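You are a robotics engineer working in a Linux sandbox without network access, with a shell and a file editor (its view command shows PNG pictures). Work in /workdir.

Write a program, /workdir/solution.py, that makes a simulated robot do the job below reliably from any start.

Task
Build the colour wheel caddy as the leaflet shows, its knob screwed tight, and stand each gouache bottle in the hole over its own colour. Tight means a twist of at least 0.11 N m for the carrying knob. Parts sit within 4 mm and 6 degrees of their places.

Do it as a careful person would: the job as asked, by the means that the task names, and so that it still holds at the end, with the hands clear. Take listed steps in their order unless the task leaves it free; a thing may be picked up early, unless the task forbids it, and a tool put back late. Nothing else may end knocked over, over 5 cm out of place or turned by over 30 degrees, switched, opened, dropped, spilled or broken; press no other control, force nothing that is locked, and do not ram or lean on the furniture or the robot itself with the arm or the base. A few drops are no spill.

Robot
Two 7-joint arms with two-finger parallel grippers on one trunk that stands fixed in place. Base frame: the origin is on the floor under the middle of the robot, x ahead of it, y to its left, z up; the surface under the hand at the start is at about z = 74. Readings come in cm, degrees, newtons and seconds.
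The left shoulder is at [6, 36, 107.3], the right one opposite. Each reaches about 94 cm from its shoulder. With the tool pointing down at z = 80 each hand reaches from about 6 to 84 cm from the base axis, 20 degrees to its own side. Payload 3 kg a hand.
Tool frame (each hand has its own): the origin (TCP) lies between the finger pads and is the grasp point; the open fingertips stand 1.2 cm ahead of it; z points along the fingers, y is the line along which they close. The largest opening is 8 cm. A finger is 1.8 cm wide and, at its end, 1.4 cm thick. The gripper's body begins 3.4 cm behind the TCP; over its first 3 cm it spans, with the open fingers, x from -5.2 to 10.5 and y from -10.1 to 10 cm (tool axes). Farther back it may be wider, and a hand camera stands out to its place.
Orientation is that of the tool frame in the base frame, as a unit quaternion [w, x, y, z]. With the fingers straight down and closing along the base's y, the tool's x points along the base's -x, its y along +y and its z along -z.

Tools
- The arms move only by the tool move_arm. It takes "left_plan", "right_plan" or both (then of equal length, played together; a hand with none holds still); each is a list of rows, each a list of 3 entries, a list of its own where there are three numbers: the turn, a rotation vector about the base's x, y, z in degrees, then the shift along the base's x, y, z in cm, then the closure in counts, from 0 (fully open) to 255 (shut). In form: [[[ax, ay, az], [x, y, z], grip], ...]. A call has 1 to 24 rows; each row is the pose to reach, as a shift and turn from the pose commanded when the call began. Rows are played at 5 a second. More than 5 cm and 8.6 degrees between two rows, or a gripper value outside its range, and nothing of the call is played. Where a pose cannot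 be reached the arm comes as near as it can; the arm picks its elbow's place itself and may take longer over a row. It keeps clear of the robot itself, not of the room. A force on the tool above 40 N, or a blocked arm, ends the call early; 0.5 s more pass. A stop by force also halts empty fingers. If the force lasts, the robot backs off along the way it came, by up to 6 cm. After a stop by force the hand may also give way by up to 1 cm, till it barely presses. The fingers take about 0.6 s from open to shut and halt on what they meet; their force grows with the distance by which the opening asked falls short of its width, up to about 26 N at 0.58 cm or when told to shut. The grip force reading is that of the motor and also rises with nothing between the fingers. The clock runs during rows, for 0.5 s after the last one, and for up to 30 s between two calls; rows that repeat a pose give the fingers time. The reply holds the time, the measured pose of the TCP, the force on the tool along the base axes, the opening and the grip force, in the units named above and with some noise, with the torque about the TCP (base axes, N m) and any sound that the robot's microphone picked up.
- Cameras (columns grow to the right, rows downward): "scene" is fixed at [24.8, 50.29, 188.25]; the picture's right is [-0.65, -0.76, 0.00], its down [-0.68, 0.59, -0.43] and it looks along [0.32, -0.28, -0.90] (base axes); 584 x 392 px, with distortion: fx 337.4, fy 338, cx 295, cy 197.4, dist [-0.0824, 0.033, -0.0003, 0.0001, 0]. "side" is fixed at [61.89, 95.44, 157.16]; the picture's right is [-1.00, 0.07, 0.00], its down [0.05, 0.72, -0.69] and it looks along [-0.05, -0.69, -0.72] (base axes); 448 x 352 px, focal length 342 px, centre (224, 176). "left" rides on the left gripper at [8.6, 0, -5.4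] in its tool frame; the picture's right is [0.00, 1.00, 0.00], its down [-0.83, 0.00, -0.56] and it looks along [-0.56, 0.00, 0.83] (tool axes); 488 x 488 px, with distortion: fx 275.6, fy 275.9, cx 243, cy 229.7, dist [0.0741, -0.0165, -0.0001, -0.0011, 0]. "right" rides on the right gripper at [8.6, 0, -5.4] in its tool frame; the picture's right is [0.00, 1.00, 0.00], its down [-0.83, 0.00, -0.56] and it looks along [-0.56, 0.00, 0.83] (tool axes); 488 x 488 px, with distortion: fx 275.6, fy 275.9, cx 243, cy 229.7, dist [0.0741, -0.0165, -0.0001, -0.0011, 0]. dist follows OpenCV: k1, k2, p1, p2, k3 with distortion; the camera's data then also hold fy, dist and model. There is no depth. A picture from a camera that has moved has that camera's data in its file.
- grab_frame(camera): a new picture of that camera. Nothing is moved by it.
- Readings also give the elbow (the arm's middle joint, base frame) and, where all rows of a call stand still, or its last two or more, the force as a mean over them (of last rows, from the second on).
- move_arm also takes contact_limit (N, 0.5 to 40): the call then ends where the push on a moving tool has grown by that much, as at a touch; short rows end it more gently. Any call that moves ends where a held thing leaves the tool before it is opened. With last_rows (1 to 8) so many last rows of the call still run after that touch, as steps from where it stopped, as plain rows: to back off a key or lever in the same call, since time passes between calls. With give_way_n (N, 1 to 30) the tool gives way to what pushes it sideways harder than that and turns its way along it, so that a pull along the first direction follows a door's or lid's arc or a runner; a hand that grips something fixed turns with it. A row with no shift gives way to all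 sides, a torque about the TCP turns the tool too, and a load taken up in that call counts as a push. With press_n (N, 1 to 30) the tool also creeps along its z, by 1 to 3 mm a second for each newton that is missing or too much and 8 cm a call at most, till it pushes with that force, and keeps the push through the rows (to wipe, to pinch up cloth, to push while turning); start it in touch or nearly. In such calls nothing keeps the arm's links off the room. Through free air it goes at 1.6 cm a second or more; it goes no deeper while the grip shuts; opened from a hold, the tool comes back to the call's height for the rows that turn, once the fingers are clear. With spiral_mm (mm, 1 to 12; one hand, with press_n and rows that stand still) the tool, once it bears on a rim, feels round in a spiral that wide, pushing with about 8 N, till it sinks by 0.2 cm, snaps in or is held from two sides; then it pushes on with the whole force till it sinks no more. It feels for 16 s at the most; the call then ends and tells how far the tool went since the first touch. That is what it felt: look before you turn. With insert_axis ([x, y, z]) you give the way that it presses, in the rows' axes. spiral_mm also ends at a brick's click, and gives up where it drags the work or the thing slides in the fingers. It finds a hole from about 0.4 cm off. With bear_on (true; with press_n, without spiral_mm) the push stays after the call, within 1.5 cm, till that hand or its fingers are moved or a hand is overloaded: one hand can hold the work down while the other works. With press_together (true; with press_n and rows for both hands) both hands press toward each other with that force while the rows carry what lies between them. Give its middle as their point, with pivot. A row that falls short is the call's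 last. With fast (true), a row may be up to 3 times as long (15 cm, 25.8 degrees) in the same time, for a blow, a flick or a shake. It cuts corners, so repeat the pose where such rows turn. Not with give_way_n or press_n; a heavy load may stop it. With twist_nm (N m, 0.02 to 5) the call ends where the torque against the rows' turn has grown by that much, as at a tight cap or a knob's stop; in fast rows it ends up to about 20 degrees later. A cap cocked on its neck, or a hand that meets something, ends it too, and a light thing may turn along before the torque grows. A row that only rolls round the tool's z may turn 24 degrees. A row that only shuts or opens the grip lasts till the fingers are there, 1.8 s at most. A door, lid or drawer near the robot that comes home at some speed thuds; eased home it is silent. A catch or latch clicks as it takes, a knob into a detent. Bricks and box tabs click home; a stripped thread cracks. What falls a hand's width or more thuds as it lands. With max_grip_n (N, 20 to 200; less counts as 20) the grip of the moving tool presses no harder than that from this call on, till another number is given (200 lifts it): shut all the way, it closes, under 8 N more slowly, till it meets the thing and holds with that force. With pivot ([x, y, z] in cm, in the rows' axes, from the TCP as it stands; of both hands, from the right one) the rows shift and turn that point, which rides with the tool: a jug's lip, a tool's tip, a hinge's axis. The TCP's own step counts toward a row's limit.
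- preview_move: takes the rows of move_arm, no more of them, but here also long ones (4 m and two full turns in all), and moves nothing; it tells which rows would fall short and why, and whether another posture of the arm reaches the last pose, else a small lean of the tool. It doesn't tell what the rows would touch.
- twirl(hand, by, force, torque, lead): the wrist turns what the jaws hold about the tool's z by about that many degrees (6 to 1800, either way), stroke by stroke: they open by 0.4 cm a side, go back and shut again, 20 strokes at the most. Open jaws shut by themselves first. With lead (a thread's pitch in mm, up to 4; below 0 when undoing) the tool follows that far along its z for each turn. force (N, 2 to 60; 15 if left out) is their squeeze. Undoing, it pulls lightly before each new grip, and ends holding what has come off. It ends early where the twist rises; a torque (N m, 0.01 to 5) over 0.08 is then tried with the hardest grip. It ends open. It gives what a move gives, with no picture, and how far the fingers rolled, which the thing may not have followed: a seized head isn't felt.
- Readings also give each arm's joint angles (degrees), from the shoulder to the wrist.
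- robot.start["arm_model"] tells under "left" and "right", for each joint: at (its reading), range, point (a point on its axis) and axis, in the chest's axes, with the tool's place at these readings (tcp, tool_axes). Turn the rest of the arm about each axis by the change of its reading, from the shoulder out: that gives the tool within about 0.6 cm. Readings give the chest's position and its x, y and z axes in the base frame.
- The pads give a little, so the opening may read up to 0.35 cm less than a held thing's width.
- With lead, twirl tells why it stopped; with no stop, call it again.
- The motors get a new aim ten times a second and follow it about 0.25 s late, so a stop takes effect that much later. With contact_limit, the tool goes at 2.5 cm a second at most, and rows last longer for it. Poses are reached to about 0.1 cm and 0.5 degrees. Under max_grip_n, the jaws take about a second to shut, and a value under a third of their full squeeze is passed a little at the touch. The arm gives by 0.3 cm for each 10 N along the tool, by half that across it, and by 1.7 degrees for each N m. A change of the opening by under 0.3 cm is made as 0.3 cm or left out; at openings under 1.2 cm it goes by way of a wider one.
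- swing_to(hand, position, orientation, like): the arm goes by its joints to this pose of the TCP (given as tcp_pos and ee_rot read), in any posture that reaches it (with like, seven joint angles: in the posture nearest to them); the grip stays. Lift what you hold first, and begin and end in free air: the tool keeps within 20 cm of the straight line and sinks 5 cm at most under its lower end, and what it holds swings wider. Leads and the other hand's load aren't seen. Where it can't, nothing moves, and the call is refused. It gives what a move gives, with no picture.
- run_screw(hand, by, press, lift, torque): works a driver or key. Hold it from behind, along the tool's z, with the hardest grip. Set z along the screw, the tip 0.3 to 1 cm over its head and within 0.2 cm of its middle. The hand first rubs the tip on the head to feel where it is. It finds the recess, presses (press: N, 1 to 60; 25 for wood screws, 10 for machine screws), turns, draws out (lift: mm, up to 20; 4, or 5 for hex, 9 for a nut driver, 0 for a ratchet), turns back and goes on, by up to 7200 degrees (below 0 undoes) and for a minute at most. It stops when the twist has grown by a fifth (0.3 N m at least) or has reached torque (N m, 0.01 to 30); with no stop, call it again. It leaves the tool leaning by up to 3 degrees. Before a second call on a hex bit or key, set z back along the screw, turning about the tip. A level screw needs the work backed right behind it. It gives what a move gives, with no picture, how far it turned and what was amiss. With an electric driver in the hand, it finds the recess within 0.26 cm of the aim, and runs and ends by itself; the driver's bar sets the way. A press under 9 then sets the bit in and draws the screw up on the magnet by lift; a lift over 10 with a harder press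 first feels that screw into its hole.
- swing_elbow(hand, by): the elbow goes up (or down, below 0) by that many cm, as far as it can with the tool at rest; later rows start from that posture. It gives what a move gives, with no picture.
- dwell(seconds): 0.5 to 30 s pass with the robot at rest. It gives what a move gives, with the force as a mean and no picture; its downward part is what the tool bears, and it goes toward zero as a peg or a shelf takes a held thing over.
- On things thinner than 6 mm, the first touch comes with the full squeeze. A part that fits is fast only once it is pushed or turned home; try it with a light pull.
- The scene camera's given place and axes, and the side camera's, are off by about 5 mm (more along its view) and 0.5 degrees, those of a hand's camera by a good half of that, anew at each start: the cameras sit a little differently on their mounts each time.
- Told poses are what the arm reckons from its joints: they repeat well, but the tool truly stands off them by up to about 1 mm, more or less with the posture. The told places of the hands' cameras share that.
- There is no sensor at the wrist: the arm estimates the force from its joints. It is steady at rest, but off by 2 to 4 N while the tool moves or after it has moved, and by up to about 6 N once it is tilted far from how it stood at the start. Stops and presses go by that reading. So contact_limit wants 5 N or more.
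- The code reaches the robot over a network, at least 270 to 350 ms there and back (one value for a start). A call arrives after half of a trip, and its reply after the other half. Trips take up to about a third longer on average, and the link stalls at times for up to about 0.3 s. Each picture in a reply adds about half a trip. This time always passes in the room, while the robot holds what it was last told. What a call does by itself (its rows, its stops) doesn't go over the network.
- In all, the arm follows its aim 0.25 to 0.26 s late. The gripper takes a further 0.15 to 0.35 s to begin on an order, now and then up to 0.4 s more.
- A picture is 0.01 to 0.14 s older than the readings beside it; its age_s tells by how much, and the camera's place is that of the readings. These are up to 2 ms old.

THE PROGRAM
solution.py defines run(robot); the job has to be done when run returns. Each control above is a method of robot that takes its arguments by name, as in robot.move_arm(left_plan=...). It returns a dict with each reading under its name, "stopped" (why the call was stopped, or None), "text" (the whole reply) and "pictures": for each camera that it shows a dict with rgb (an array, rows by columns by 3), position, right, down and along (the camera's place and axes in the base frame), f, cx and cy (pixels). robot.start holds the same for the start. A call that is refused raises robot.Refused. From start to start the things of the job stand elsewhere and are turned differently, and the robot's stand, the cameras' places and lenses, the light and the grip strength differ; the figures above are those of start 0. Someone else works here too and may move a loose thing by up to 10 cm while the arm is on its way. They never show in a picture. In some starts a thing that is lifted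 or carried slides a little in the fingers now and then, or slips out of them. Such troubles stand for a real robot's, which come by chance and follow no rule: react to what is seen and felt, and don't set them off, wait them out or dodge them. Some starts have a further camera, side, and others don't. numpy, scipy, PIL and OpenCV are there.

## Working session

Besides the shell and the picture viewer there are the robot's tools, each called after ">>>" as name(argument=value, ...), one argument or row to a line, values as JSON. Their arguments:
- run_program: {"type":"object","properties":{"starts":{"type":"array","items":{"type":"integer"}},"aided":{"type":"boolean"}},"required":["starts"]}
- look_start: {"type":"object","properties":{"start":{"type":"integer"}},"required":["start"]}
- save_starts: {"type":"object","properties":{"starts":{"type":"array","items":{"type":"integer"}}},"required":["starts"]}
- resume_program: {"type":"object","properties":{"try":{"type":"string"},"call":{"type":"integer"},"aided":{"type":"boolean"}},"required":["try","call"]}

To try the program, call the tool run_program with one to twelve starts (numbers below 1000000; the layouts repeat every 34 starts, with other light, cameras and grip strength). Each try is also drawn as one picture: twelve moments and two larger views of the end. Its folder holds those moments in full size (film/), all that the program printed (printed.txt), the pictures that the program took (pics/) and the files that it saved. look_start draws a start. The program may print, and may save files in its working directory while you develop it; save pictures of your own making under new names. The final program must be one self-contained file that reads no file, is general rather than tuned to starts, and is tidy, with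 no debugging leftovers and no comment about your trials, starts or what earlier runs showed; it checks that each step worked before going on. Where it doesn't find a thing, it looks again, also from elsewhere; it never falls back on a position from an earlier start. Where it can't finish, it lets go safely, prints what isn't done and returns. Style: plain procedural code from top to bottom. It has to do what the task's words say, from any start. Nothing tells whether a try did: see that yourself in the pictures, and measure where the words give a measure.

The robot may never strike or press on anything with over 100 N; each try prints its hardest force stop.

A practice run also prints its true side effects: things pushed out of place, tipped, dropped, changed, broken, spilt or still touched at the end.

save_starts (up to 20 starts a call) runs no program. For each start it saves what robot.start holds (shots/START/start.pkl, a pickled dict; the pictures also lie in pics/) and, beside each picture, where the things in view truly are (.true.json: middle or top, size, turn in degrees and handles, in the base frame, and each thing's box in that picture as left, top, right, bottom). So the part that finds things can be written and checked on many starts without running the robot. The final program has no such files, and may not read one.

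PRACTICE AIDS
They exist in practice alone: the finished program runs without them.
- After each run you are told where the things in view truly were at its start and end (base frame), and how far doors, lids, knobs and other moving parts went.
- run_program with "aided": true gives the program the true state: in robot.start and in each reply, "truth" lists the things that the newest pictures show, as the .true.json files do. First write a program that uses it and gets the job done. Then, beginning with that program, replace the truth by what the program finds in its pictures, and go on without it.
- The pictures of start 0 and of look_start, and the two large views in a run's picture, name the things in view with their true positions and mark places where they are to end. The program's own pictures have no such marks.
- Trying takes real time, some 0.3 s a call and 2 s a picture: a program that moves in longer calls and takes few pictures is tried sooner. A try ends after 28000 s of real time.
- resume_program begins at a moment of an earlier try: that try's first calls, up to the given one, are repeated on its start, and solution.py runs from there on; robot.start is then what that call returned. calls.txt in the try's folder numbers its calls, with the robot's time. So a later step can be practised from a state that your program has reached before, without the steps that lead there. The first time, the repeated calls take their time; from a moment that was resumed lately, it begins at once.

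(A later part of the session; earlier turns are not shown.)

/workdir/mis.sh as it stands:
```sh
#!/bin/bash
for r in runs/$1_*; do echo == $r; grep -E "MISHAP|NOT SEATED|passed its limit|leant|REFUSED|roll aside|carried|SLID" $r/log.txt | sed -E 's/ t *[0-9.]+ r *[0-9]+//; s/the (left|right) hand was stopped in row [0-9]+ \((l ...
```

>>> run_program(
  starts=[272,277,278,279,280,281,282,283,284,285,286,287],
  aided=true,
)

```text
start 272: the program ran to its end; ended at 351 s after 197 calls; force stops 0; side effects: none; picture: runs/061_start272/film.png
truly, at the start (base frame, cm): colour wheel base middle [62.1, 21.9, 79.4], turned 18.0 degrees; spacer pillar middle [35.8, 54.8, 76.8], turned 166.0 degrees; spacer pillar middle [41.1, 44.3, 76.8], turned -67.0 degrees; spacer pillar middle [32.6, 33.7, 76.8], turned 30.0 degrees; spacer pillar middle [44.1, 26.7, 74.8], turned 98.0 degrees; guide plate middle [66.3, 54.3, 75.7], turned -150.0 degrees; red gouache bottle middle [81.2, -5.7, 79.6], turned 145.0 degrees; orange gouache bottle middle [62.2, 5.6, 79.6], turned 154.0 degrees; yellow gouache bottle middle [65.2, -10.9, 79.6], turned 89.0 degrees; green gouache bottle middle [85.8, -18.5, 79.6], turned -27.0 degrees; teal gouache bottle middle [68.0, -28.1, 75.6], turned -175.0 degrees; blue gouache bottle middle [70.9, -0.8, 79.6], turned 101.0 degrees; purple gouache bottle middle [79.4, -11.9, 79.6], turned -36.0 degrees; pink gouache bottle middle [79.8, -26.4, 76.1], turned 15.0 degrees; carrying knob middle [59.3, -13.4, 76.2], turned 175.0 degrees; painted t-shirt middle [76.1, -34.2, 76.9], its own corners (two of the hem, then the upper outer ends) [[74.7, -26.2, 74.2], [76.3, -33.4, 74.1], [66.9, -40.1, 74.1], [83.1, -27.8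, 74.1]], the middle of its top edge [74.7, -42.8, 74.5], 21% lying open
truly, at the end (base frame, cm): colour wheel base middle [62.1, 21.9, 79.4], turned 18.0 degrees; spacer pillar middle [65.1, 20.4, 78.8], turned 119.0 degrees; spacer pillar middle [60.5, 18.9, 78.8], turned -179.0 degrees; spacer pillar middle [63.6, 25.0, 78.8], turned 53.0 degrees; spacer pillar middle [44.1, 26.7, 74.8], turned 98.0 degrees; guide plate middle [66.3, 54.3, 75.7], turned -150.0 degrees; red gouache bottle middle [81.2, -5.7, 79.6], turned 145.0 degrees; orange gouache bottle middle [62.2, 5.6, 79.6], turned 154.0 degrees; yellow gouache bottle middle [65.2, -10.9, 79.6], turned 89.0 degrees; green gouache bottle middle [85.8, -18.5, 79.6], turned -27.0 degrees; teal gouache bottle middle [68.0, -28.1, 75.6], turned -175.0 degrees; blue gouache bottle middle [70.9, -0.8, 79.6], turned 101.0 degrees; purple gouache bottle middle [79.4, -11.9, 79.6], turned -36.0 degrees; pink gouache bottle middle [79.8, -26.4, 76.1], turned 15.0 degrees; carrying knob middle [59.3, -13.9, 76.2], turned -127.0 degrees; caddy project board middle [64.8, 18.9, 74.9], turned -84.0 degrees
Mishap: no clear way for the left hand
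Not done: pillar 1, plate, knob, green, yellow, orange, red, pink, purple, blue, teal, the knob's tightening
built 3 calls 197 real 613

start 277: the program ran to its end; ended at 1654 s after 853 calls; force stops 0; side effects: none; picture: runs/061_start277/film.png
truly, at the start (base frame, cm): colour wheel base middle [66.8, 13.9, 80.0], turned -87.0 degrees; spacer pillar middle [53.0, 54.3, 77.4], turned 47.0 degrees; spacer pillar middle [57.9, 49.5, 78.0], turned -154.0 degrees; spacer pillar middle [51.7, 41.6, 78.0], turned 50.0 degrees; spacer pillar middle [39.8, 21.1, 77.4], turned -44.0 degrees; guide plate middle [73.1, 45.1, 76.3], turned -151.0 degrees; red gouache bottle middle [85.9, -15.8, 80.2], turned 128.0 degrees; orange gouache bottle middle [77.0, -5.9, 80.2], turned -171.0 degrees; yellow gouache bottle middle [79.8, -22.1, 80.2], turned -140.0 degrees; green gouache bottle middle [67.3, -23.9, 80.2], turned -101.0 degrees; teal gouache bottle middle [70.8, -8.8, 80.2], turned -157.0 degrees; blue gouache bottle middle [85.1, 8.7, 80.2], turned -88.0 degrees; purple gouache bottle middle [78.3, -14.2, 80.2], turned -120.0 degrees; pink gouache bottle middle [93.1, -31.5, 76.2], turned -174.0 degrees; carrying knob middle [65.4, -18.5, 76.8], turned -37.0 degrees; caddy project board middle [68.8, 14.0, 75.5], turned -87.0 degrees
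truly, at the end (base frame, cm): colour wheel base middle [66.9, 13.9, 80.0], turned -86.0 degrees; spacer pillar middle [64.4, 16.1, 79.4], turned 26.0 degrees; spacer pillar middle [69.1, 16.4, 79.4], turned -140.0 degrees; spacer pillar middle [69.4, 11.7, 79.4], turned -7.0 degrees; spacer pillar middle [64.6, 11.4, 79.4], turned -76.0 degrees; guide plate middle [66.9, 13.8, 82.5], turned -177.0 degrees; red gouache bottle middle [73.6, 14.2, 81.5], turned 147.0 degrees; orange gouache bottle middle [71.3, 18.9, 81.5], turned 87.0 degrees; yellow gouache bottle middle [66.4, 20.6, 81.5], turned -21.0 degrees; green gouache bottle middle [61.9, 18.3, 81.5], turned -62.0 degrees; teal gouache bottle middle [60.1, 13.4, 81.5], turned -139.0 degrees; blue gouache bottle middle [62.5, 8.8, 81.5], turned -5.0 degrees; purple gouache bottle middle [67.3, 7.1, 81.5], turned -86.0 degrees; pink gouache bottle middle [72.0, 9.4, 81.5], turned -58.0 degrees; carrying knob middle [66.9, 13.9, 86.8], turned -29.0 degrees
The caddy is built and filled.
built 14 calls 853 real 2558

start 278: the program ran to its end; ended at 1467 s after 764 calls; force stops 0; side effects: none; picture: runs/061_start278/film.png
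truly, at the start (base frame, cm): colour wheel base middle [64.6, -1.7, 79.8], turned -87.0 degrees; spacer pillar middle [33.0, 36.7, 77.2], turned 19.0 degrees; spacer pillar middle [43.0, 21.5, 77.2], turned -143.0 degrees; spacer pillar middle [46.9, 24.0, 77.2], turned 30.0 degrees; spacer pillar middle [48.3, 3.5, 77.2], turned 82.0 degrees; guide plate middle [65.3, 27.9, 76.1], turned -177.0 degrees; red gouache bottle middle [91.4, -36.1, 76.0], turned -85.0 degrees; orange gouache bottle middle [79.4, -16.9, 80.0], turned -42.0 degrees; yellow gouache bottle middle [62.4, -19.4, 80.0], turned 173.0 degrees; green gouache bottle middle [72.1, -31.2, 80.0], turned 104.0 degrees; teal gouache bottle middle [73.0, -25.6, 80.0], turned 62.0 degrees; blue gouache bottle middle [81.3, -1.5, 80.0], turned -158.0 degrees; purple gouache bottle middle [66.3, -26.1, 80.0], turned 86.0 degrees; pink gouache bottle middle [65.8, -31.4, 80.0], turned 60.0 degrees; carrying knob middle [59.3, -26.4, 76.7], turned 50.0 degrees; caddy project board middle [66.1, 1.5, 75.4], turned -87.0 degrees
truly, at the end (base frame, cm): colour wheel base middle [64.8, -1.8, 79.8], turned -85.0 degrees; spacer pillar middle [62.7, -4.3, 79.2], turned -81.0 degrees; spacer pillar middle [67.0, 0.8, 79.2], turned -83.0 degrees; spacer pillar middle [62.3, 0.4, 79.2], turned -165.0 degrees; spacer pillar middle [67.4, -3.9, 79.2], turned 18.0 degrees; guide plate middle [64.9, -1.8, 82.3], turned -175.0 degrees; red gouache bottle middle [71.6, -1.2, 81.3], turned -30.0 degrees; orange gouache bottle middle [69.2, 3.3, 81.3], turned -112.0 degrees; yellow gouache bottle middle [64.3, 4.9, 81.3], turned 179.0 degrees; green gouache bottle middle [59.7, 2.5, 81.3], turned 65.0 degrees;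 teal gouache bottle middle [58.1, -2.4, 81.3], turned 95.0 degrees; blue gouache bottle middle [60.5, -7.0, 81.3], turned -172.0 degrees; purple gouache bottle middle [65.5, -8.5, 81.3], turned 28.0 degrees; pink gouache bottle middle [70.1, -6.1, 81.3], turned -154.0 degrees; carrying knob middle [64.8, -1.8, 86.6], turned -155.0 degrees
The caddy is built and filled.
built 14 calls 764 real 2216

start 279: the program ran to its end; ended at 1534 s after 813 calls; force stops 0; side effects: none; picture: runs/061_start279/film.png
truly, at the start (base frame, cm): colour wheel base middle [64.3, 10.0, 79.2], turned -85.0 degrees; spacer pillar middle [40.2, 43.8, 76.7], turned -158.0 degrees; spacer pillar middle [58.9, 23.0, 77.3], turned -179.0 degrees; spacer pillar middle [57.3, 46.9, 77.3], turned -55.0 degrees; spacer pillar middle [42.4, 16.0, 76.7], turned 7.0 degrees; guide plate middle [66.7, 36.3, 75.6], turned -85.0 degrees; red gouache bottle middle [66.4, -24.8, 79.4], turned 128.0 degrees; orange gouache bottle middle [81.8, 7.6, 79.4], turned 77.0 degrees; yellow gouache bottle middle [68.8, -17.3, 79.4], turned 72.0 degrees; green gouache bottle middle [93.0, -23.2, 75.5], turned -82.0 degrees; teal gouache bottle middle [63.2, -8.8, 79.4], turned -85.0 degrees; blue gouache bottle middle [80.5, 2.0, 79.4], turned 174.0 degrees; purple gouache bottle middle [75.3, -34.2, 76.9], turned -161.0 degrees; pink gouache bottle middle [74.4, -12.7, 79.4], turned 69.0 degrees; carrying knob middle [51.6, -11.0, 75.9], turned -143.0 degrees; caddy project board middle [66.3, 10.2, 74.8], turned -85.0 degrees
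truly, at the end (base frame, cm): colour wheel base middle [64.4, 9.8, 79.2], turned -78.0 degrees; spacer pillar middle [61.7, 11.6, 78.6], turned -12.0 degrees; spacer pillar middle [67.2, 8.0, 78.6], turned 163.0 degrees; spacer pillar middle [62.6, 7.0, 78.6], turned -173.0 degrees; spacer pillar middle [66.3, 12.6, 78.6], turned 68.0 degrees; guide plate middle [64.5, 9.8, 81.7], turned -78.0 degrees; red gouache bottle middle [71.0, 11.2, 80.7], turned 24.0 degrees; orange gouache bottle middle [68.1, 15.4, 80.7], turned -22.0 degrees; yellow gouache bottle middle [63.1, 16.3, 80.7], turned 58.0 degrees; green gouache bottle middle [58.8, 13.4, 80.7], turned -127.0 degrees; teal gouache bottle middle [57.9, 8.5, 80.7], turned -59.0 degrees; blue gouache bottle middle [60.8, 4.2, 80.7], turned -129.0 degrees; purple gouache bottle middle [65.8, 3.3, 80.7], turned 36.0 degrees; pink gouache bottle middle [70.0, 6.2, 80.7], turned 156.0 degrees; carrying knob middle [64.4, 9.8, 85.9], turned -169.0 degrees
The caddy is built and filled.
built 14 calls 813 real 2185

start 280: the program ran to its end; ended at 1462 s after 772 calls; force stops 0; side effects: none; picture: runs/061_start280/film.png
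truly, at the start (base frame, cm): colour wheel base middle [75.0, 2.0, 78.8], turned 84.0 degrees; spacer pillar middle [58.7, 48.1, 76.3], turned -147.0 degrees; spacer pillar middle [62.0, 27.7, 76.9], turned 108.0 degrees; spacer pillar middle [69.6, 38.0, 76.9], turned -34.0 degrees; spacer pillar middle [54.5, 13.1, 76.3], turned 88.0 degrees; guide plate middle [85.3, 33.5, 75.3], turned 177.0 degrees; red gouache bottle middle [80.9, -23.1, 79.0], turned -10.0 degrees; orange gouache bottle middle [91.1, 5.4, 79.0], turned -135.0 degrees; yellow gouache bottle middle [86.3, -29.5, 79.0], turned -49.0 degrees; green gouache bottle middle [92.0, -42.3, 75.2], turned 1.0 degrees; teal gouache bottle middle [80.5, -29.3, 79.0], turned -140.0 degrees; blue gouache bottle middle [74.4, -16.8, 79.0], turned -7.0 degrees; purple gouache bottle middle [68.9, -18.1, 79.0], turned 167.0 degrees; pink gouache bottle middle [69.3, -30.5, 79.0], turned -10.0 degrees; carrying knob middle [59.9, -17.8, 75.8], turned -30.0 degrees; caddy project board middle [75.3, 3.7, 74.5], turned -95.0 degrees
truly, at the end (base frame, cm): colour wheel base middle [75.0, 2.0, 78.8], turned 83.0 degrees; spacer pillar middle [72.5, 0.0, 78.2], turned 81.0 degrees; spacer pillar middle [77.5, 4.0, 78.2], turned 166.0 degrees; spacer pillar middle [77.0, -0.5, 78.2], turned -126.0 degrees; spacer pillar middle [73.1, 4.6, 78.2], turned 116.0 degrees; guide plate middle [75.0, 2.1, 81.1], turned 83.0 degrees; red gouache bottle middle [68.6, 2.9, 80.2], turned 28.0 degrees; orange gouache bottle middle [69.9, -1.9, 80.2], turned -52.0 degrees; yellow gouache bottle middle [74.2, -4.3, 80.2], turned -56.0 degrees; green gouache bottle middle [79.0, -3.0, 80.2], turned -38.0 degrees; teal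 gouache bottle middle [81.4, 1.2, 80.2], turned -52.0 degrees; blue gouache bottle middle [80.1, 6.0, 80.2], turned -89.0 degrees; purple gouache bottle middle [75.8, 8.4, 80.2], turned 159.0 degrees; pink gouache bottle middle [71.0, 7.1, 80.2], turned 117.0 degrees; carrying knob middle [75.0, 2.0, 85.3], turned 70.0 degrees
The caddy is built and filled.
built 14 calls 772 real 2119

start 281: the program ran to its end; ended at 1658 s after 841 calls; force stops 0; side effects: none; picture: runs/061_start281/film.png
truly, at the start (base frame, cm): colour wheel base middle [68.5, 6.3, 79.8], turned -118.0 degrees; spacer pillar middle [58.2, 46.8, 77.3], turned -1.0 degrees; spacer pillar middle [68.7, 46.2, 75.3], turned 174.0 degrees; spacer pillar middle [65.3, 31.0, 77.9], turned -121.0 degrees; spacer pillar middle [48.0, -4.4, 77.3], turned 64.0 degrees; guide plate middle [76.3, 29.3, 76.2], turned -97.0 degrees; red gouache bottle middle [62.7, -30.9, 80.0], turned 104.0 degrees; orange gouache bottle middle [85.4, -3.9, 80.0], turned 29.0 degrees; yellow gouache bottle middle [69.7, -30.1, 80.0], turned -30.0 degrees; green gouache bottle middle [89.8, -32.7, 76.1], turned -96.0 degrees; teal gouache bottle middle [63.4, -13.2, 80.0], turned -97.0 degrees; blue gouache bottle middle [81.8, -18.9, 80.0], turned -24.0 degrees; purple gouache bottle middle [64.1, -22.9, 80.0], turned 78.0 degrees; pink gouache bottle middle [71.2, -20.3, 80.0], turned 36.0 degrees; carrying knob middle [57.6, -15.5, 76.7], turned -83.0 degrees; caddy project board middle [70.4, 4.4, 75.5], turned -97.0 degrees
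truly, at the end (base frame, cm): colour wheel base middle [69.0, 6.2, 79.8], turned -117.0 degrees; spacer pillar middle [70.0, 3.2, 79.2], turned -102.0 degrees; spacer pillar middle [72.1, 7.2, 79.2], turned -153.0 degrees; spacer pillar middle [65.9, 5.2, 79.2], turned -107.0 degrees; spacer pillar middle [68.0, 9.3, 79.2], turned 101.0 degrees; guide plate middle [69.0, 6.2, 82.2], turned -117.0 degrees; red gouache bottle middle [74.8, 3.3, 81.2], turned -168.0 degrees; orange gouache bottle middle [75.2, 8.3, 81.2], turned -109.0 degrees; yellow gouache bottle middle [72.0, 12.0, 81.2], turned 52.0 degrees; green gouache bottle middle [67.0, 12.4, 81.2], turned -36.0 degrees; teal gouache bottle middle [63.1, 9.2, 81.2], turned -139.0 degrees; blue gouache bottle middle [62.7, 4.2, 81.2], turned -6.0 degrees; purple gouache bottle middle [66.0, 0.4, 81.2], turned 80.0 degrees; pink gouache bottle middle [71.0, 0.0, 81.2], turned 124.0 degrees; carrying knob middle [69.0, 6.2, 86.3], turned -43.0 degrees
The caddy is built and filled.
built 14 calls 841 real 2448

start 282: the program ran to its end; ended at 1455 s after 767 calls; force stops 0; side effects: none; picture: runs/061_start282/film.png
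truly, at the start (base frame, cm): colour wheel base middle [76.6, 11.7, 78.4], turned -99.0 degrees; spacer pillar middle [53.3, 53.3, 75.9], turned 142.0 degrees; spacer pillar middle [47.4, 30.4, 75.9], turned 98.0 degrees; spacer pillar middle [39.9, 30.7, 75.9], turned 128.0 degrees; spacer pillar middle [62.6, 26.9, 76.5], turned 146.0 degrees; guide plate middle [72.3, 48.1, 74.9], turned 83.0 degrees; red gouache bottle middle [88.2, -35.3, 74.8], turned 12.0 degrees; orange gouache bottle middle [85.4, -6.8, 78.6], turned 74.0 degrees; yellow gouache bottle middle [83.6, -12.4, 78.6], turned -28.0 degrees; green gouache bottle middle [83.8, -21.2, 78.6], turned -41.0 degrees; teal gouache bottle middle [66.2, -7.8, 78.6], turned -91.0 degrees; blue gouache bottle middle [76.5, -3.5, 78.6], turned -150.0 degrees; purple gouache bottle middle [67.6, -26.1, 78.6], turned -64.0 degrees; pink gouache bottle middle [73.0, -14.8, 78.6], turned 9.0 degrees; carrying knob middle [48.3, -17.3, 74.8], turned 16.0 degrees; painted t-shirt middle [75.8, -43.7, 76.5], its own corners (two of the hem, then the upper outer ends) [[75.4, -35.8, 73.4], [76.2, -43.0, 73.4], [65.9, -48.4, 73.4], [83.5, -38.3, 73.4]], the middle of its top edge [73.4, -52.0, 73.8], 20% lying open
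truly, at the end (base frame, cm): colour wheel base middle [74.8, 12.9, 78.4], turned -98.0 degrees; spacer pillar middle [72.8, 15.5, 77.8], turned -92.0 degrees; spacer pillar middle [72.2, 10.9, 77.8], turned 4.0 degrees; spacer pillar middle [76.7, 10.3, 77.8], turned 68.0 degrees; guide plate middle [74.8, 12.9, 80.8], turned -8.0 degrees; red gouache bottle middle [81.2, 12.0, 79.8], turned 96.0 degrees; orange gouache bottle middle [79.9, 16.8, 79.8], turned -172.0 degrees; yellow gouache bottle middle [75.7, 19.3, 79.8], turned -37.0 degrees; green gouache bottle middle [70.9, 18.2, 79.8], turned -55.0 degrees; teal gouache bottle middle [68.4, 13.8, 79.8], turned -84.0 degrees; blue gouache bottle middle [69.6, 9.1, 79.8], turned -147.0 degrees; purple gouache bottle middle [73.8, 6.5, 79.8], turned -43.0 degrees; pink gouache bottle middle [78.7, 7.7, 79.8], turned 92.0 degrees; carrying knob middle [74.8, 12.9, 84.9], turned 47.0 degrees
The caddy is built and filled.
built 14 calls 767 real 2078

start 283: the program ran to its end; ended at 1606 s after 830 calls; force stops 0; side effects: none; picture: runs/061_start283/film.png
truly, at the start (base frame, cm): colour wheel base middle [64.3, 1.8, 79.4], turned -180.0 degrees; spacer pillar middle [40.5, 38.0, 76.8], turned 36.0 degrees; spacer pillar middle [47.3, 17.2, 76.8], turned 137.0 degrees; spacer pillar middle [55.9, 40.9, 74.8], turned 10.0 degrees; spacer pillar middle [44.7, 1.7, 76.8], turned 4.0 degrees; guide plate middle [70.3, 32.1, 75.7], turned 176.0 degrees; red gouache bottle middle [71.7, -47.4, 76.3], turned -9.0 degrees; orange gouache bottle middle [78.3, 9.1, 79.6], turned 69.0 degrees; yellow gouache bottle middle [63.5, -28.4, 79.6], turned -86.0 degrees; green gouache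 bottle middle [76.9, -40.6, 79.6], turned -95.0 degrees; teal gouache bottle middle [71.7, -35.7, 79.6], turned -127.0 degrees; blue gouache bottle middle [76.8, -22.3, 79.6], turned 124.0 degrees; purple gouache bottle middle [85.6, -32.6, 79.6], turned -149.0 degrees; pink gouache bottle middle [76.0, -27.7, 79.6], turned -8.0 degrees; carrying knob middle [47.9, -21.4, 75.6], turned 93.0 degrees; caddy project board middle [66.6, -1.7, 74.9], turned -86.0 degrees
truly, at the end (base frame, cm): colour wheel base middle [64.6, 2.1, 79.4], turned -178.0 degrees; spacer pillar middle [62.1, 4.4, 78.8], turned 163.0 degrees; spacer pillar middle [67.0, -0.2, 78.8], turned -131.0 degrees; spacer pillar middle [66.9, 4.6, 78.8], turned 113.0 degrees; spacer pillar middle [62.2, -0.4, 78.8], turned -29.0 degrees; guide plate middle [64.6, 2.1, 81.9], turned -178.0 degrees; red gouache bottle middle [64.8, -4.7, 80.9], turned 164.0 degrees; orange gouache bottle middle [69.6, -2.5, 80.9], turned 102.0 degrees; yellow gouache bottle middle [71.4, 2.4, 80.9], turned -5.0 degrees; green gouache bottle middle [69.2, 7.1, 80.9], turned -48.0 degrees; teal gouache bottle middle [64.3, 8.9, 80.9], turned -5.0 degrees; blue gouache bottle middle [59.6, 6.7, 80.9], turned -115.0 degrees; purple gouache bottle middle [57.7, 1.9, 80.9], turned -133.0 degrees; pink gouache bottle middle [60.0, -2.8, 80.9], turned 8.0 degrees; carrying knob middle [64.5, 2.1, 86.2], turned -169.0 degrees
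The caddy is built and filled.
built 14 calls 830 real 2575

start 284: the program ran to its end; ended at 1481 s after 789 calls; force stops 0; side effects: none; picture: runs/061_start284/film.png
truly, at the start (base frame, cm): colour wheel base middle [70.6, 14.6, 80.0], turned -175.0 degrees; spacer pillar middle [54.5, 51.7, 77.6], turned 54.0 degrees; spacer pillar middle [39.9, 32.4, 77.6], turned 103.0 degrees; spacer pillar middle [39.9, 40.2, 77.6], turned 80.0 degrees; spacer pillar middle [47.7, 12.8, 77.6], turned 137.0 degrees; guide plate middle [67.6, 40.7, 76.5], turned 89.0 degrees; red gouache bottle middle [74.7, -27.3, 79.6], turned 38.0 degrees; orange gouache bottle middle [75.1, -3.5, 80.2], turned 128.0 degrees; yellow gouache bottle middle [74.7, -21.0, 80.2], turned 164.0 degrees; green gouache bottle middle [65.7, -18.6, 80.2], turned -117.0 degrees; teal gouache bottle middle [81.8, -16.2, 80.2], turned 175.0 degrees; blue gouache bottle middle [62.6, -3.7, 80.2], turned -144.0 degrees; purple gouache bottle middle [62.0, -32.1, 76.4], turned -177.0 degrees; pink gouache bottle middle [88.5, -17.7, 79.6], turned -28.0 degrees; carrying knob middle [55.1, -10.5, 77.0], turned 56.0 degrees; painted t-shirt middle [71.8, -41.0, 78.1], its own corners (two of the hem, then the upper outer ends) [[71.2, -33.1, 75.1], [72.2, -40.3, 75.1], [62.0, -46.0, 75.0], [79.4, -35.4, 75.0]], the middle of its top edge [69.6, -49.4, 75.4], 20% lying open
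truly, at the end (base frame, cm): colour wheel base middle [67.9, 14.6, 80.0], turned -176.0 degrees; spacer pillar middle [65.5, 16.7, 79.4], turned 33.0 degrees; spacer pillar middle [70.3, 12.5, 79.4], turned 37.0 degrees; spacer pillar middle [70.0, 17.0, 79.4], turned 94.0 degrees; spacer pillar middle [65.8, 12.2, 79.4], turned 66.0 degrees; guide plate middle [68.0, 14.6, 82.4], turned 4.0 degrees; red gouache bottle middle [68.4, 8.2, 81.4], turned 73.0 degrees; orange gouache bottle middle [72.8, 10.3, 81.4], turned -108.0 degrees; yellow gouache bottle middle [74.4, 15.0, 81.4], turned -162.0 degrees; green gouache bottle middle [72.2, 19.4, 81.4], turned 112.0 degrees; teal gouache bottle middle [67.4, 21.0, 81.4], turned -151.0 degrees; blue gouache bottle middle [63.1, 18.8, 81.4], turned 11.0 degrees; purple gouache bottle middle [61.5, 14.1, 81.4], turned -128.0 degrees; pink gouache bottle middle [63.7, 9.7, 81.4], turned -24.0 degrees; carrying knob middle [67.9, 14.6, 86.5], turned -177.0 degrees
The caddy is built and filled.
built 14 calls 789 real 2175

start 285: the program ran to its end; ended at 1420 s after 738 calls; force stops 0; side effects: none; picture: runs/061_start285/film.png
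truly, at the start (base frame, cm): colour wheel base middle [62.7, -6.1, 78.5], turned -77.0 degrees; spacer pillar middle [53.6, 37.0, 76.0], turned 83.0 degrees; spacer pillar middle [48.3, 19.7, 76.0], turned 140.0 degrees; spacer pillar middle [44.2, 11.4, 76.0], turned -167.0 degrees; spacer pillar middle [43.7, -21.2, 76.0], turned 115.0 degrees; guide plate middle [68.7, 26.5, 74.9], turned -119.0 degrees; red gouache bottle middle [64.9, -38.8, 78.7], turned -98.0 degrees; orange gouache bottle middle [78.3, -21.4, 78.7], turned 165.0 degrees; yellow gouache bottle middle [58.1, -27.1, 78.7], turned -97.0 degrees; green gouache bottle middle [71.9, -39.3, 78.7], turned -160.0 degrees; teal gouache bottle middle [85.5, -39.0, 74.8], turned 85.0 degrees; blue gouache bottle middle [63.6, -23.4, 78.7], turned -21.0 degrees; purple gouache bottle middle [78.4, -45.1, 78.7], turned 117.0 degrees; pink gouache bottle middle [62.3, -46.7, 78.7], turned 69.0 degrees; carrying knob middle [52.6, -42.5, 75.4], turned -93.0 degrees; caddy project board middle [64.3, -8.2, 74.1], turned -93.0 degrees
truly, at the end (base frame, cm): colour wheel base middle [62.6, -6.1, 78.5], turned -76.0 degrees; spacer pillar middle [59.8, -4.4, 77.9], turned -129.0 degrees; spacer pillar middle [65.4, -7.8, 77.9], turned -111.0 degrees; spacer pillar middle [60.9, -8.9, 77.9], turned 166.0 degrees; spacer pillar middle [64.3, -3.3, 77.9], turned 163.0 degrees; guide plate middle [62.6, -6.1, 80.9], turned -167.0 degrees; red gouache bottle middle [69.0, -4.6, 79.9], turned -84.0 degrees; orange gouache bottle middle [66.1, -0.5, 79.9], turned 84.0 degrees; yellow gouache bottle middle [61.0, 0.3, 79.9], turned -112.0 degrees; green gouache bottle middle [57.0, -2.7, 79.9], turned 34.0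 degrees; teal gouache bottle middle [56.2, -7.6, 79.9], turned 53.0 degrees; blue gouache bottle middle [59.1, -11.7, 79.9], turned -7.0 degrees; purple gouache bottle middle [64.1, -12.5, 79.9], turned -129.0 degrees; pink gouache bottle middle [68.3, -9.6, 79.9], turned -175.0 degrees; carrying knob middle [62.6, -6.1, 85.1], turned 121.0 degrees
The caddy is built and filled.
built 14 calls 738 real 2049

start 286: the program ran to its end; ended at 1912 s after 899 calls; force stops 0; side effects: none; picture: runs/061_start286/film.png
truly, at the start (base frame, cm): colour wheel base middle [71.2, -6.8, 78.3], turned -91.0 degrees; spacer pillar middle [49.1, 25.9, 75.8], turned 148.0 degrees; spacer pillar middle [55.8, 18.6, 75.8], turned 27.0 degrees; spacer pillar middle [65.2, 29.4, 76.4], turned -114.0 degrees; spacer pillar middle [49.4, 0.4, 75.8], turned 101.0 degrees; guide plate middle [79.8, 21.9, 74.8], turned 0.0 degrees; red gouache bottle middle [67.6, -37.2, 78.5], turned -15.0 degrees; orange gouache bottle middle [85.4, -28.3, 78.5], turned -72.0 degrees; yellow gouache bottle middle [72.9, -37.7, 78.5], turned 8.0 degrees; green gouache bottle middle [72.4, -43.8, 78.5], turned 76.0 degrees; teal gouache bottle middle [67.9, -24.9, 78.5], turned -91.0 degrees; blue gouache bottle middle [88.7, -22.7, 78.5], turned -136.0 degrees; purple gouache bottle middle [69.2, -30.8, 78.5], turned 165.0 degrees; pink gouache bottle middle [88.1, -39.5, 78.5], turned -77.0 degrees; carrying knob middle [52.6, -24.1, 74.7], turned 76.0 degrees
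truly, at the end (base frame, cm): colour wheel base middle [70.9, -6.7, 78.3], turned -89.0 degrees; spacer pillar middle [68.6, -4.4, 77.7], turned -131.0 degrees; spacer pillar middle [73.2, -8.9, 77.7], turned 179.0 degrees; spacer pillar middle [73.2, -4.4, 77.7], turned -144.0 degrees; spacer pillar middle [68.7, -9.0, 77.7], turned 17.0 degrees; guide plate middle [70.9, -6.7, 80.7], turned 1.0 degrees; red gouache bottle middle [77.4, -6.5, 79.7], turned -15.0 degrees; orange gouache bottle middle [75.5, -2.0, 79.7], turned -133.0 degrees; yellow gouache bottle middle [70.8, -0.1, 79.7], turned 145.0 degrees; green gouache bottle middle [66.2, -2.2, 79.7], turned -98.0 degrees; teal gouache bottle middle [64.4, -6.8, 79.7], turned -90.0 degrees; blue gouache bottle middle [66.3, -11.3, 79.7], turned -117.0 degrees; purple gouache bottle middle [71.0, -13.2, 79.7], turned 121.0 degrees; pink gouache bottle middle [75.6, -11.3, 79.7], turned 43.0 degrees; carrying knob middle [70.9, -6.7, 84.8], turned -9.0 degrees
The caddy is built and filled.
built 14 calls 899 real 2686

start 287: the program ran to its end; ended at 1548 s after 774 calls; force stops 0; side effects: none; picture: runs/061_start287/film.png
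truly, at the start (base frame, cm): colour wheel base middle [65.5, -4.4, 78.4], turned -81.0 degrees; spacer pillar middle [46.9, 32.4, 73.9], turned 91.0 degrees; spacer pillar middle [41.6, 16.9, 75.9], turned 170.0 degrees; spacer pillar middle [58.2, 23.8, 76.4], turned -152.0 degrees; spacer pillar middle [50.1, 14.5, 75.9], turned 175.0 degrees; guide plate middle [69.5, 25.4, 74.8], turned -86.0 degrees; red gouache bottle middle [71.8, -22.1, 78.6], turned -31.0 degrees; orange gouache bottle middle [85.0, -6.9, 78.6], turned -17.0 degrees; yellow gouache bottle middle [79.9, -33.1, 78.6], turned -179.0 degrees; green gouache bottle middle [68.1, -34.7, 78.6], turned -132.0 degrees; teal gouache bottle middle [80.3, -26.9, 78.6], turned -68.0 degrees; blue gouache bottle middle [81.1, 7.5, 78.6], turned -98.0 degrees; purple gouache bottle middle [87.3, -40.0, 78.0], turned 88.0 degrees; pink gouache bottle middle [75.2, -40.7, 78.0], turned 168.0 degrees; carrying knob middle [56.4, -26.1, 75.3], turned 90.0 degrees; caddy project board middle [68.6, -0.2, 74.0], turned -86.0 degrees
truly, at the end (base frame, cm): colour wheel base middle [65.6, -4.3, 78.4], turned -81.0 degrees; spacer pillar middle [67.5, -1.6, 77.8], turned -110.0 degrees; spacer pillar middle [63.7, -6.9, 77.8], turned 140.0 degrees; spacer pillar middle [63.0, -2.4, 77.8], turned -159.0 degrees; spacer pillar middle [68.3, -6.2, 77.8], turned -91.0 degrees; guide plate middle [65.6, -4.3, 80.7], turned -80.0 degrees; red gouache bottle middle [72.1, -3.2, 79.8], turned 98.0 degrees; orange gouache bottle middle [69.3, 1.0, 79.8], turned -112.0 degrees; yellow gouache bottle middle [64.5, 2.2, 79.8], turned -152.0 degrees; green gouache bottle middle [60.2, -0.5, 79.8], turned -48.0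 degrees; teal gouache bottle middle [59.1, -5.4, 79.8], turned -60.0 degrees; blue gouache bottle middle [61.8, -9.6, 79.8], turned 16.0 degrees; purple gouache bottle middle [66.7, -10.8, 79.8], turned -139.0 degrees; pink gouache bottle middle [70.9, -8.1, 79.8], turned -49.0 degrees; carrying knob middle [65.6, -4.3, 84.9], turned -112.0 degrees
The caddy is built and filled.
built 14 calls 774 real 2271
```

```bash
cd /workdir && ./mis.sh 061 200; grep -n -E "PLAN|MISHAP" runs/061_start272/printed.txt | cut -c1-260; ls runs/061_start272 | head -30; tail -12 runs/061_start272/calls.txt | cut -c1-300
```

```text
== runs/061_start272
 192 MISHAP no clear way for the left hand
 192 MISHAP no clear way for the left hand
 192 MISHAP no clear way for the left hand
 192 MISHAP no clear way for the left hand
 197 MISHAP no clear way for the left hand
 197 MISHAP no clear way for the left hand
 197 MISHAP no clear way for the left hand
 197 MISHAP no clear way for the left hand
 197 MISHAP no clear way for the left hand
 197 MISHAP no clear way for the left hand
== runs/061_start277
 736 PLAN roll aside bottle pink [ 93.12 -31.47  76.22] {'cost': (-11.493495826296543), 'hand': 'right', 'P': ([ 94.94, -29.68,  77.92]), 'shift': ([-8.26, -0.85, -0.  ]), 'bite': (1.357056686508841),
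== runs/061_start278
 558 hold bottle SLID 1.44 [-0.29 -0.02  0.59] turn [-0.03 -8.76  0.09] score 0.62/0.57 gain 0.48/-0.37 TRUE[red e[ 0.01 -0.03  0.55] tilt 90.2/98]
== runs/061_start279
 628 MISHAP the bottle has slipped out of the fingers
 786 hold bottle SLID 1.90 [-1.07 -0.01  1.57] turn [-0.06  0.04 -0.03] score 0.77/0.73 gain 0.39/-0.29 TRUE[purple e[-0.21  0.2   2.14] tilt 0.1/0]
== runs/061_start280
  84 carried [-3.99  2.07  0.  ] [-3.99  2.13  0.02]
 512 PLAN roll aside bottle green [ 91.98 -42.28  75.23] {'cost': (-8.022602132801907), 'hand': 'right', 'P': ([ 93.16, -40.74,  77.93]), 'shift': ([-4.  , -0.07, -0.  ]), 'bite': (0.2859830592994399)
 755 carried [ 3.81 -2.19  0.  ] [ 3.87 -2.18  0.01]
== runs/061_start281
  97 hold pillar SLID 0.12 [0.01 0.01 0.11] turn [-0.05  0.22 -0.03] score 0.93/0.76 gain 0.65/-0.47 TRUE[spacer e[ 0.02 -0.04  0.1 ] tilt 0.3/0]
 637 hold bottle SLID 0.23 [-0.19  0.04 -0.08] turn [0.01 0.26 0.04] score 0.69/0.50 gain 0.26/-0.18 TRUE[green e[-0.05  0.02 -0.12] tilt 89.9/90]
== runs/061_start282
  88 carried [-1.94  1.1  -0.  ] [-1.94  1.18  0.01]
 413 REFUSED [ 41.  12.   1. 137.   1.  21.  -4.] [ -5. -49.   0. 120.   0. 109.  -5.] [41.3, 12.2, 0.6, 136.7, 1.3, 21.3, -4.5]
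== runs/061_start283
 450 MISHAP the bottle has slipped out of the fingers
== runs/061_start284
  94 carried [-2.97 -0.02 -0.  ] [-2.95  0.    0.05]
== runs/061_start285
== runs/061_start286
 124 MISHAP the pillar has slipped out of the fingers
 140 NOT SEATED pillar 2
 266 MISHAP the pillar is not where it was
 330 hold pillar SLID 0.23 [0.05 0.01 0.12] turn [ 0.   -2.01  0.02] score 0.67/0.58 gain 0.55/-0.50 TRUE[spacer e[-0.    0.    0.21] tilt 90.1/92]
 352 MISHAP the pillar is not where it was
 691 MISHAP the bottle has slipped out of the fingers
 721 hold bottle SLID 0.51 [-0.21  0.01  0.45] turn [0.11 0.32 0.02] score 0.69/0.68 gain 0.23/-0.32 TRUE[orange e[-0.04  0.02  0.36] tilt 0.2/0]
== runs/061_start287
 432 MISHAP the knob is not tight yet
 476 MISHAP the held thing left the tool
 477 MISHAP the bottle has slipped out of the fingers
 502 MISHAP the bottle has slipped out of the fingers
c_0000.pkl
c_0082.pkl
c_0112.pkl
c_0142.pkl
c_0172.pkl
c_0192.pkl
c_0197.pkl
calls.txt
d_inspect_0179.pkl
d_survey_0082.pkl
film
film.png
log.txt
pics
printed.txt
solution.py
186 332.2 s move_arm
187 332.5 s grab_frame
188 335.0 s move_arm
189 335.3 s grab_frame
190 336.7 s move_arm
191 338.0 s move_arm
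192 338.3 s grab_frame
193 344.5 s move_arm
194 346.1 s move_arm
195 347.5 s move_arm
196 348.8 s move_arm
197 351.1 s move_arm
```

```bash
cd /workdir && cat src/d_arm.py
```

```text
# ---------------------------------------------------------------- the arms and the room around them

def forward(hand, q):
    """Tool places and axes, and the joints' points and axes, for a batch of joint angles."""
    model, chest = state["arms"][hand], state["chest"]
    R, shift, points, axes = np.tile(np.eye(3), (len(q), 1, 1)), np.zeros((len(q), 3)), [], []
    for j, (axis, point) in enumerate(zip(unit(model["axis"]), np.array(model["point"]))):
        points.append(R @ point + shift)
        axes.append(R @ axis)
        joint = turn((q[:, j] - model["at"][j])[:, None] * axis)
        shift = shift + np.einsum("nij,nj->ni", R, point - joint @ point)
        R = R @ joint
    return R @ model["tcp"] + shift + chest, R @ np.array(model["tool_axes"]).T, np.stack(points, 1) + chest, np.stack(axes, 1)


def shoulder(hand):
    return state["chest"] + state["arms"][hand]["point"][0]


def inverse(hand, P, R, seed=None):
    """Elbow-up joint angles for a batch of tool poses, and whether they reach them."""
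    limits = np.array(state["arms"][hand]["range"]) + [4, -4]
    limits[3, 0] = STRAIGHT_ELBOW
    if seed is None:
        bearing = heading(P - 21 * R[:, :, 2] - shoulder(hand))
        roll = SIDE[hand] * (heading(R[:, :, 1]) - 90 - bearing)
        seed = np.tile([0.0, 15, 0, 110, 0, 50, 0], (len(P), 1))
        seed[:, 0], seed[:, 6] = -SIDE[hand] * bearing, limits[6].mean() + wrap(roll - limits[6].mean())
    q = np.array(seed, float)
    for left in range(28, -1, -1):
        p, r, points, axes = forward(hand, q)
        miss = np.c_[P - p, 20 * np.radians(turn_vector(R @ r.transpose(0, 2, 1)))]
        J = np.concatenate([np.cross(axes, p[:, None] - points), 20 * axes], 2)
        solve = J @ np.linalg.inv(J.transpose(0, 2, 1) @ J + np.eye(6))
        drift = np.radians(q) * [0, 0, -0.5, 0, 0, 0, 0] * (left > 5)
        step = drift + np.einsum("nij,nj->ni", solve, miss - np.einsum("nji,nj->ni", J, drift))
        step /= np.maximum(1, np.abs(step).max(1, keepdims=True) / 0.4)
        q = np.clip(q + np.degrees(step), limits[:, 0], limits[:, 1])
    return q, norm(miss) < 0.1


def hand_points(width):
    """Points on the hand in the tool frame, with the room that each wants around it."""
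    fingers = [(x * wide, side * (width / 2 + y * thick), z) for side in (-1, 1) for x in (-1, 0, 1) for y in (0, 0.5, 1)
               for z, wide, thick in ((1.08, 0.9, 1.4), (0.54, 0.9, 1.4), (0, 0.9, 1.5), (-1.1, 1, 1.9), (-2.3, 1.05, 2.3))]
    body = [(x, y, -3.6) for x in np.linspace(-2, 2, 5) for y in np.linspace(-10.2, 10.2, 21)]
    body += [(x * wide, y, z) for x in (-1, 1) for y in np.linspace(-10.2, 10.2, 9) for z, wide in ((-5.5, 2.6), (-8, 3), (-11, 3.3))]
    body += [(x, y, -3.9) for x in (-5.2, -4.1, -3, 3, 4, 5, 6, 7.1, 8.2, 9.3, 10.5) for y in (-1.7, -0.6, 0.6, 1.7)]
    body += [(x, y, z) for x in (-5.2, 10.5) for y in (-1.7, 1.7) for z in (-6, -8)]
    body += [p + z * UP for p in polar(5.4, np.arange(12) * 30.0) for z in (-11, -14, -17, -20, -23.5, -27, -30)]
    body += [(x, y, z) for x in (-2.5, 2.5) for y in (-9.5, 9.5) for z in (-13, -16.5)]
    return np.array(fingers + body, float), np.r_[np.full(len(fingers), 0.1), np.full(len(body), 0.45)]


def rim_points(thing):
    rims = [circle([0, 0, z], r, 8 + 2 * int(r))[0] for a, b, r in STACK[thing["kind"]] for z in (a, (a + b) / 2, b)]
    return point_on(thing, np.concatenate(rims))


def link_points(hand, q):
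    """Middles of balls, LINK_RADIUS wide, that cover an arm from the elbow to the wrist; the forearm bulges toward the other arm."""
    _, _, joints, axes = forward(hand, q)
    elbow, wrist, inward = joints[:, 3], joints[:, 4], -SIDE[hand] * axes[:, 5] * np.sign(state["arms"][hand]["axis"][5][1])
    shares = ((1, 0), (0.5, 0), (0.25, 0), (0, 0), (0.45, 4), (0.3, 6.5), (0.15, 7), (0, 7.5), (0, 4))
    return np.stack([wrist + share * (elbow - wrist) + bulge * inward for share, bulge in shares] + [joints[:, 6]], 1)


def solid_distance(points, solids):
    """From points to the nearest cylinder; far ones are skipped."""
    distance = np.full(points.shape[:-1], 9.0)
    lo, hi = points.reshape(-1, 3).min(0), points.reshape(-1, 3).max(0)
    for foot, axis, height, radius, _ in solids:
        centre, extent = foot + axis * height / 2, np.abs(axis) * height / 2 + radius * np.sqrt(np.maximum(1 - axis ** 2, 0)) + 9
        if (centre + extent > lo).all() and (centre - extent < hi).all():
            near = (np.abs(points - centre) < extent).all(-1)
            distance[near] = np.minimum(distance[near], cylinder_distance(points[near], foot, axis, height, radius))
    return distance


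def room_distance(hand, points, things):
    """From points, grouped by pose, to the furniture, the robot's other parts and some things."""
    other = HANDS[1 - HANDS.index(hand)]
    robot = [(flat(shoulder(h)), UP, shoulder(h)[2] + 10, 12, ()) for h in HANDS] + [(park_place(other) - 2 * UP, UP, 40, 13, ())]
    distance = solid_distance(points, solids_of(things) + robot)
    if not state["leaflet"]:
        return np.minimum(distance, points[..., 2] - state["desk"] - 12)
    board, scale = state["board"], state["scale"]
    local = (points - board["c"]) @ board["R"]
    back = (state["leaflet"]["c"] - board["c"]) @ board["R"][:, 0] + 19
    return np.min([distance, points[..., 2] - state["desk"], leaflet_distance(points) - 0.7, holder_distance(points),
                   box_distance(local, -UP, np.eye(3), [scale * BOARD_HALF[0], scale * BOARD_HALF[1], 1]),
                   local[..., 1] - state["desk ends"][0] - 1, state["desk ends"][1] + 6 - local[..., 1], back - local[..., 0]], axis=0)


def pose_costs(hand, P, R, width, things, rise=0, leeway=0):
    """How awkward each tool pose is; infinite where it collides or, up to a rise above it, is out of reach."""
    points, room = hand_points(width)
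    world, cost = placed(P, R, points), np.full(len(P), np.inf)
    clear = room_distance(hand, world, things) - room
    finger = room < 0.2
    ok = np.flatnonzero(clear.min(1) > -leeway)
    if not len(ok):
        return cost
    q, reached = inverse(hand, P[ok], R[ok])
    if rise:
        reached &= inverse(hand, P[ok] + rise * UP, R[ok], q)[1]
    limits = np.array(state["arms"][hand]["range"])
    links = room_distance(hand, link_points(hand, q), things).min(1) - LINK_RADIUS
    cloth = np.maximum(on_grid(state["cloth"], world[ok]) - world[ok, :, 2], 0)
    value = (3 * ramp(clear[ok][:, finger].min(1), 0.9, 0) ** 2 + 3 * ramp(clear[ok][:, ~finger].min(1), 2, 0) ** 2
             + 1.5 * cloth[:, finger].max(1) + 0.7 * cloth[:, ~finger].max(1)
             + 2 * ramp(q[:, 3], 65, STRAIGHT_ELBOW) ** 2 + np.abs(q[:, 4]) / 100 + 3 * ramp(np.abs(q[:, 4]), 110, 140)
             + np.abs(q[:, 6] - limits[6].mean()) / 400 + 3 * ramp(q[:, 0], 45, 75)
             + 2 * ramp(np.minimum(q - limits[:, 0], limits[:, 1] - q).min(1), 25, 4) ** 2 + 3 * ramp(links, 2, 0) ** 2)
    cost[ok] = np.where(reached & (links > -leeway), value, np.inf)
    return cost


# ---------------------------------------------------------------- moving

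def command(name, **arguments):
    state["reading"] = getattr(state["robot"], name)(**arguments)
    note(name, {k: v for k, v in arguments.items() if k not in ("left_plan", "right_plan", "like", "orientation", "position")}, brief=1)  #D
    held = state["held"]
    if held and opening(held["hand"]) < 0.4 * held["width"]:
        state["held"], state["fallen"] = None, held["kind"]
        raise RuntimeError(f"the {held['kind']} has slipped out of the fingers")
    return state["reading"]


def pose(hand):
    w, x, y, z = state["reading"][hand + "_ee_rot"]
    return np.array(state["reading"][hand + "_tcp_pos"], float), Rotation.from_quat([x, y, z, w]).as_matrix()


def opening(hand):
    return state["reading"][hand + "_gripper_width"]


def move(hand, P, R=None, step=3.0, rest=0, ease=1, **options):
    """Go straight to a pose, slowing down if ease is above 1; tells why the move was stopped, if it was."""
    here, axes = pose(hand)
    shift, spin = P - here, np.zeros(3) if R is None else turn_vector(R @ axes.T)
    count = int(np.clip(np.ceil(ease * max(norm(shift) / step, norm(spin) / 7)), 1, 24 - rest))
    rows = [[list(spin * share), list(shift * share), state["grip"][hand]] for share in 1 - (np.arange(count)[::-1] / count) ** ease]
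    reply = command("move_arm", **{hand + "_plan": rows + rows[-1:] * rest}, **options)
    if "leant on" in reply["text"] or "blocked" in (reply["stopped"] or ""):
        back = unit(here - pose(hand)[0]) + 2 * UP
        command("move_arm", **{hand + "_plan": [[[0, 0, 0], list(back * share), state["grip"][hand]] for share in (0.5, 1)]})
        raise RuntimeError(f"the {hand} arm touched something")
    return reply["stopped"]


def free_move(hand, P, R=None, step=3.0):
    """A move that is meant to touch nothing."""
    for _ in range(2):
        stopped = move(hand, P, R, step)
        if stopped:
            raise RuntimeError(f"the {hand} hand was {stopped}")
        if norm(pose(hand)[0] - P) < 0.6:
            return
    raise RuntimeError(f"the {hand} hand did not get where it should")


def set_opening(hand, width):
    state["grip"][hand] = int(np.clip(255 * (1 - width / 8), 0, 255))
    move(hand, pose(hand)[0], rest=2)


def shut(hand):
    state["grip"][hand] = 255
    move(hand, pose(hand)[0], rest=4)


def all_things():
    return caddy() + state["loose"]


def path_room(hand, postures, points):
    """The least room on the way by the joints from posture to posture."""
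    q = np.concatenate([np.linspace(a, b, 2 + int(np.abs(b - a).max() / 2.5)) for a, b in zip(postures, postures[1:])])
    P, R, _, _ = forward(hand, q)
    room = room_distance(hand, placed(P, R, points), all_things()).min(1)
    return np.minimum(room, room_distance(hand, link_points(hand, q), all_things()).min(1) - LINK_RADIUS)


def swing(hand, start, end):
    """Go by the joints from one posture to another, in halves if the robot refuses the whole."""
    P, R, _, _ = forward(hand, end[None])
    x, y, z, w = Rotation.from_matrix(R[0]).as_quat()
    try:
        stopped = command("swing_to", hand=hand, position=list(P[0]), orientation=[w, x, y, z], like=list(end))["stopped"]
    except state["robot"].Refused:
        note("REFUSED", start.round(), end.round(), state["reading"][hand + "_joint angles"], count=1)  #D
        if np.abs(end - start).max() < 25:
            return free_move(hand, P[0], R[0])
        swing(hand, start, (start + end) / 2)
        return swing(hand, (start + end) / 2, end)
    if stopped:
        raise RuntimeError(f"the {hand} arm's swing was stopped ({stopped})")


def travel(hand, P, R):
    """Rise, swing over everything to above a pose, and sink to it; at the end of the arm's reach the rise leans toward the shoulder."""
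    here, axes = pose(hand)
    points = hand_points(opening(hand))[0]
    if state["held"]:
        points = np.r_[points, rim_points(state["held"])]
    hang = [-(points @ r[2]).min() for r in (axes, R)]
    middle_way = shoulder(hand) + polar(44, heading((here + P) / 2 - shoulder(hand)))
    now, best = np.array([state["reading"][hand + "_joint angles"]]), None
    for lean, detour, level in product((0, 0.2), (0, 1), (13.5, 17.5, 22, 27)):
        places = [p + (UP + lean * unit(flat(shoulder(hand) - p))) * max(0, state["desk"] + level + h - p[2]) for p, h in zip((here, P), hang)]
        turned = [axes, R]
        if detour:
            places.insert(1, flat(middle_way) + UP * (state["desk"] + level + max(hang) + 4))
            turned.insert(1, tool_axes(heading(R[:, 1]) - 90))
        q, reached = inverse(hand, np.array(places), np.array(turned))
        if places[0][2] > here[2] + 0.3:
            q[:1], reached[:1] = inverse(hand, places[0][None], axes[None], now)
        else:
            q[0], reached[0] = now[0], True
        if reached.all():
            room = path_room(hand, q, points)
            wanted = min(2.0, room[0] - 0.3, room[-1] - 0.3)
            if best is None or room.min() > best[0]:
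                best = room.min(), places, q
            if room.min() > max(wanted, 0.5):
                best = room.min(), places, q
                break
    if best is None or best[0] < 0:
        raise RuntimeError(f"no clear way for the {hand} hand")
    _, places, q = best
    note("travel", hand, P, "level", level, "detour", detour, "lean", lean, "room %.1f" % best[0], "q", q[-1].round())  #D
    if places[0][2] > here[2] + 0.3:
        free_move(hand, places[0], axes, 4)
    for start, end in zip(q, q[1:]):
        swing(hand, start, end)
    if places[-1][2] > P[2] + 0.3:
        free_move(hand, P, R, 4)


def park_place(hand):
    return np.array([30, 38 * SIDE[hand], DESK_HEIGHT + 60])


def park(hand):
    if norm(pose(hand)[0] - park_place(hand)) > 2:
        travel(hand, park_place(hand), tool_axes(0))


def make_way_for(hand):
    park(HANDS[1 - HANDS.index(hand)])


def look(hand):
    picture, (P, R) = state["robot"].grab_frame(camera=hand)["pictures"][hand], pose(hand)
    note("look", hand, count=1)  #D
    state["mounts"][hand].append((picture["position"] - P) @ R)
    return make_view(picture, hand, opening(hand), np.median(state["mounts"][hand], axis=0))


def look_at(point, count, hands=HANDS, height=24.0):
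    """Pictures of a place from several sides, taken by the hand that gets there best."""
    yaws, pitches = (a.ravel() for a in np.meshgrid(np.arange(0, 360, 30.0), [20, 10, 0, -12, -25, -40]))
    R = np.array([tool_axes(yaw, pitch) for yaw, pitch in zip(yaws, pitches)])
    eyes = flat(point) + (state["desk"] + height) * UP - polar((state["desk"] + height - point[2]) * np.tan(np.radians(20 - pitches)), yaws)
    P = eyes - R @ CAMERA_AT
    costs = {h: pose_costs(h, P, R, 8, all_things()) + np.abs(pitches) / 30 for h in hands}
    hand = min(hands, key=lambda h: np.sort(np.minimum(costs[h], 20))[:12].sum() - 4 * (norm(pose(h)[0] - park_place(h)) > 2))
    traits, chosen = np.c_[eyes / 12, R[:, :, 0], 2.5 * R[:, :, 2]], []
    for _ in range(count):
        novelty = np.min([np.minimum(norm(traits - traits[k]), 2) for k in chosen] + [np.full(len(P), 2)], axis=0)
        merit = 2 * novelty - costs[hand]
        if np.isfinite(merit.max()):
            chosen.append(int(merit.argmax()))
    if chosen:
        make_way_for(hand)
        widen(hand)
    views = []
    for k in sorted(chosen, key=lambda k: wrap(yaws[k] - heading(point - shoulder(hand)) + 45 * SIDE[hand])):
        travel(hand, P[k], R[k])
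        views.append(look(hand))
    return views


def widen(hand):
    if state["grip"][hand]:
        set_opening(hand, 8)
```

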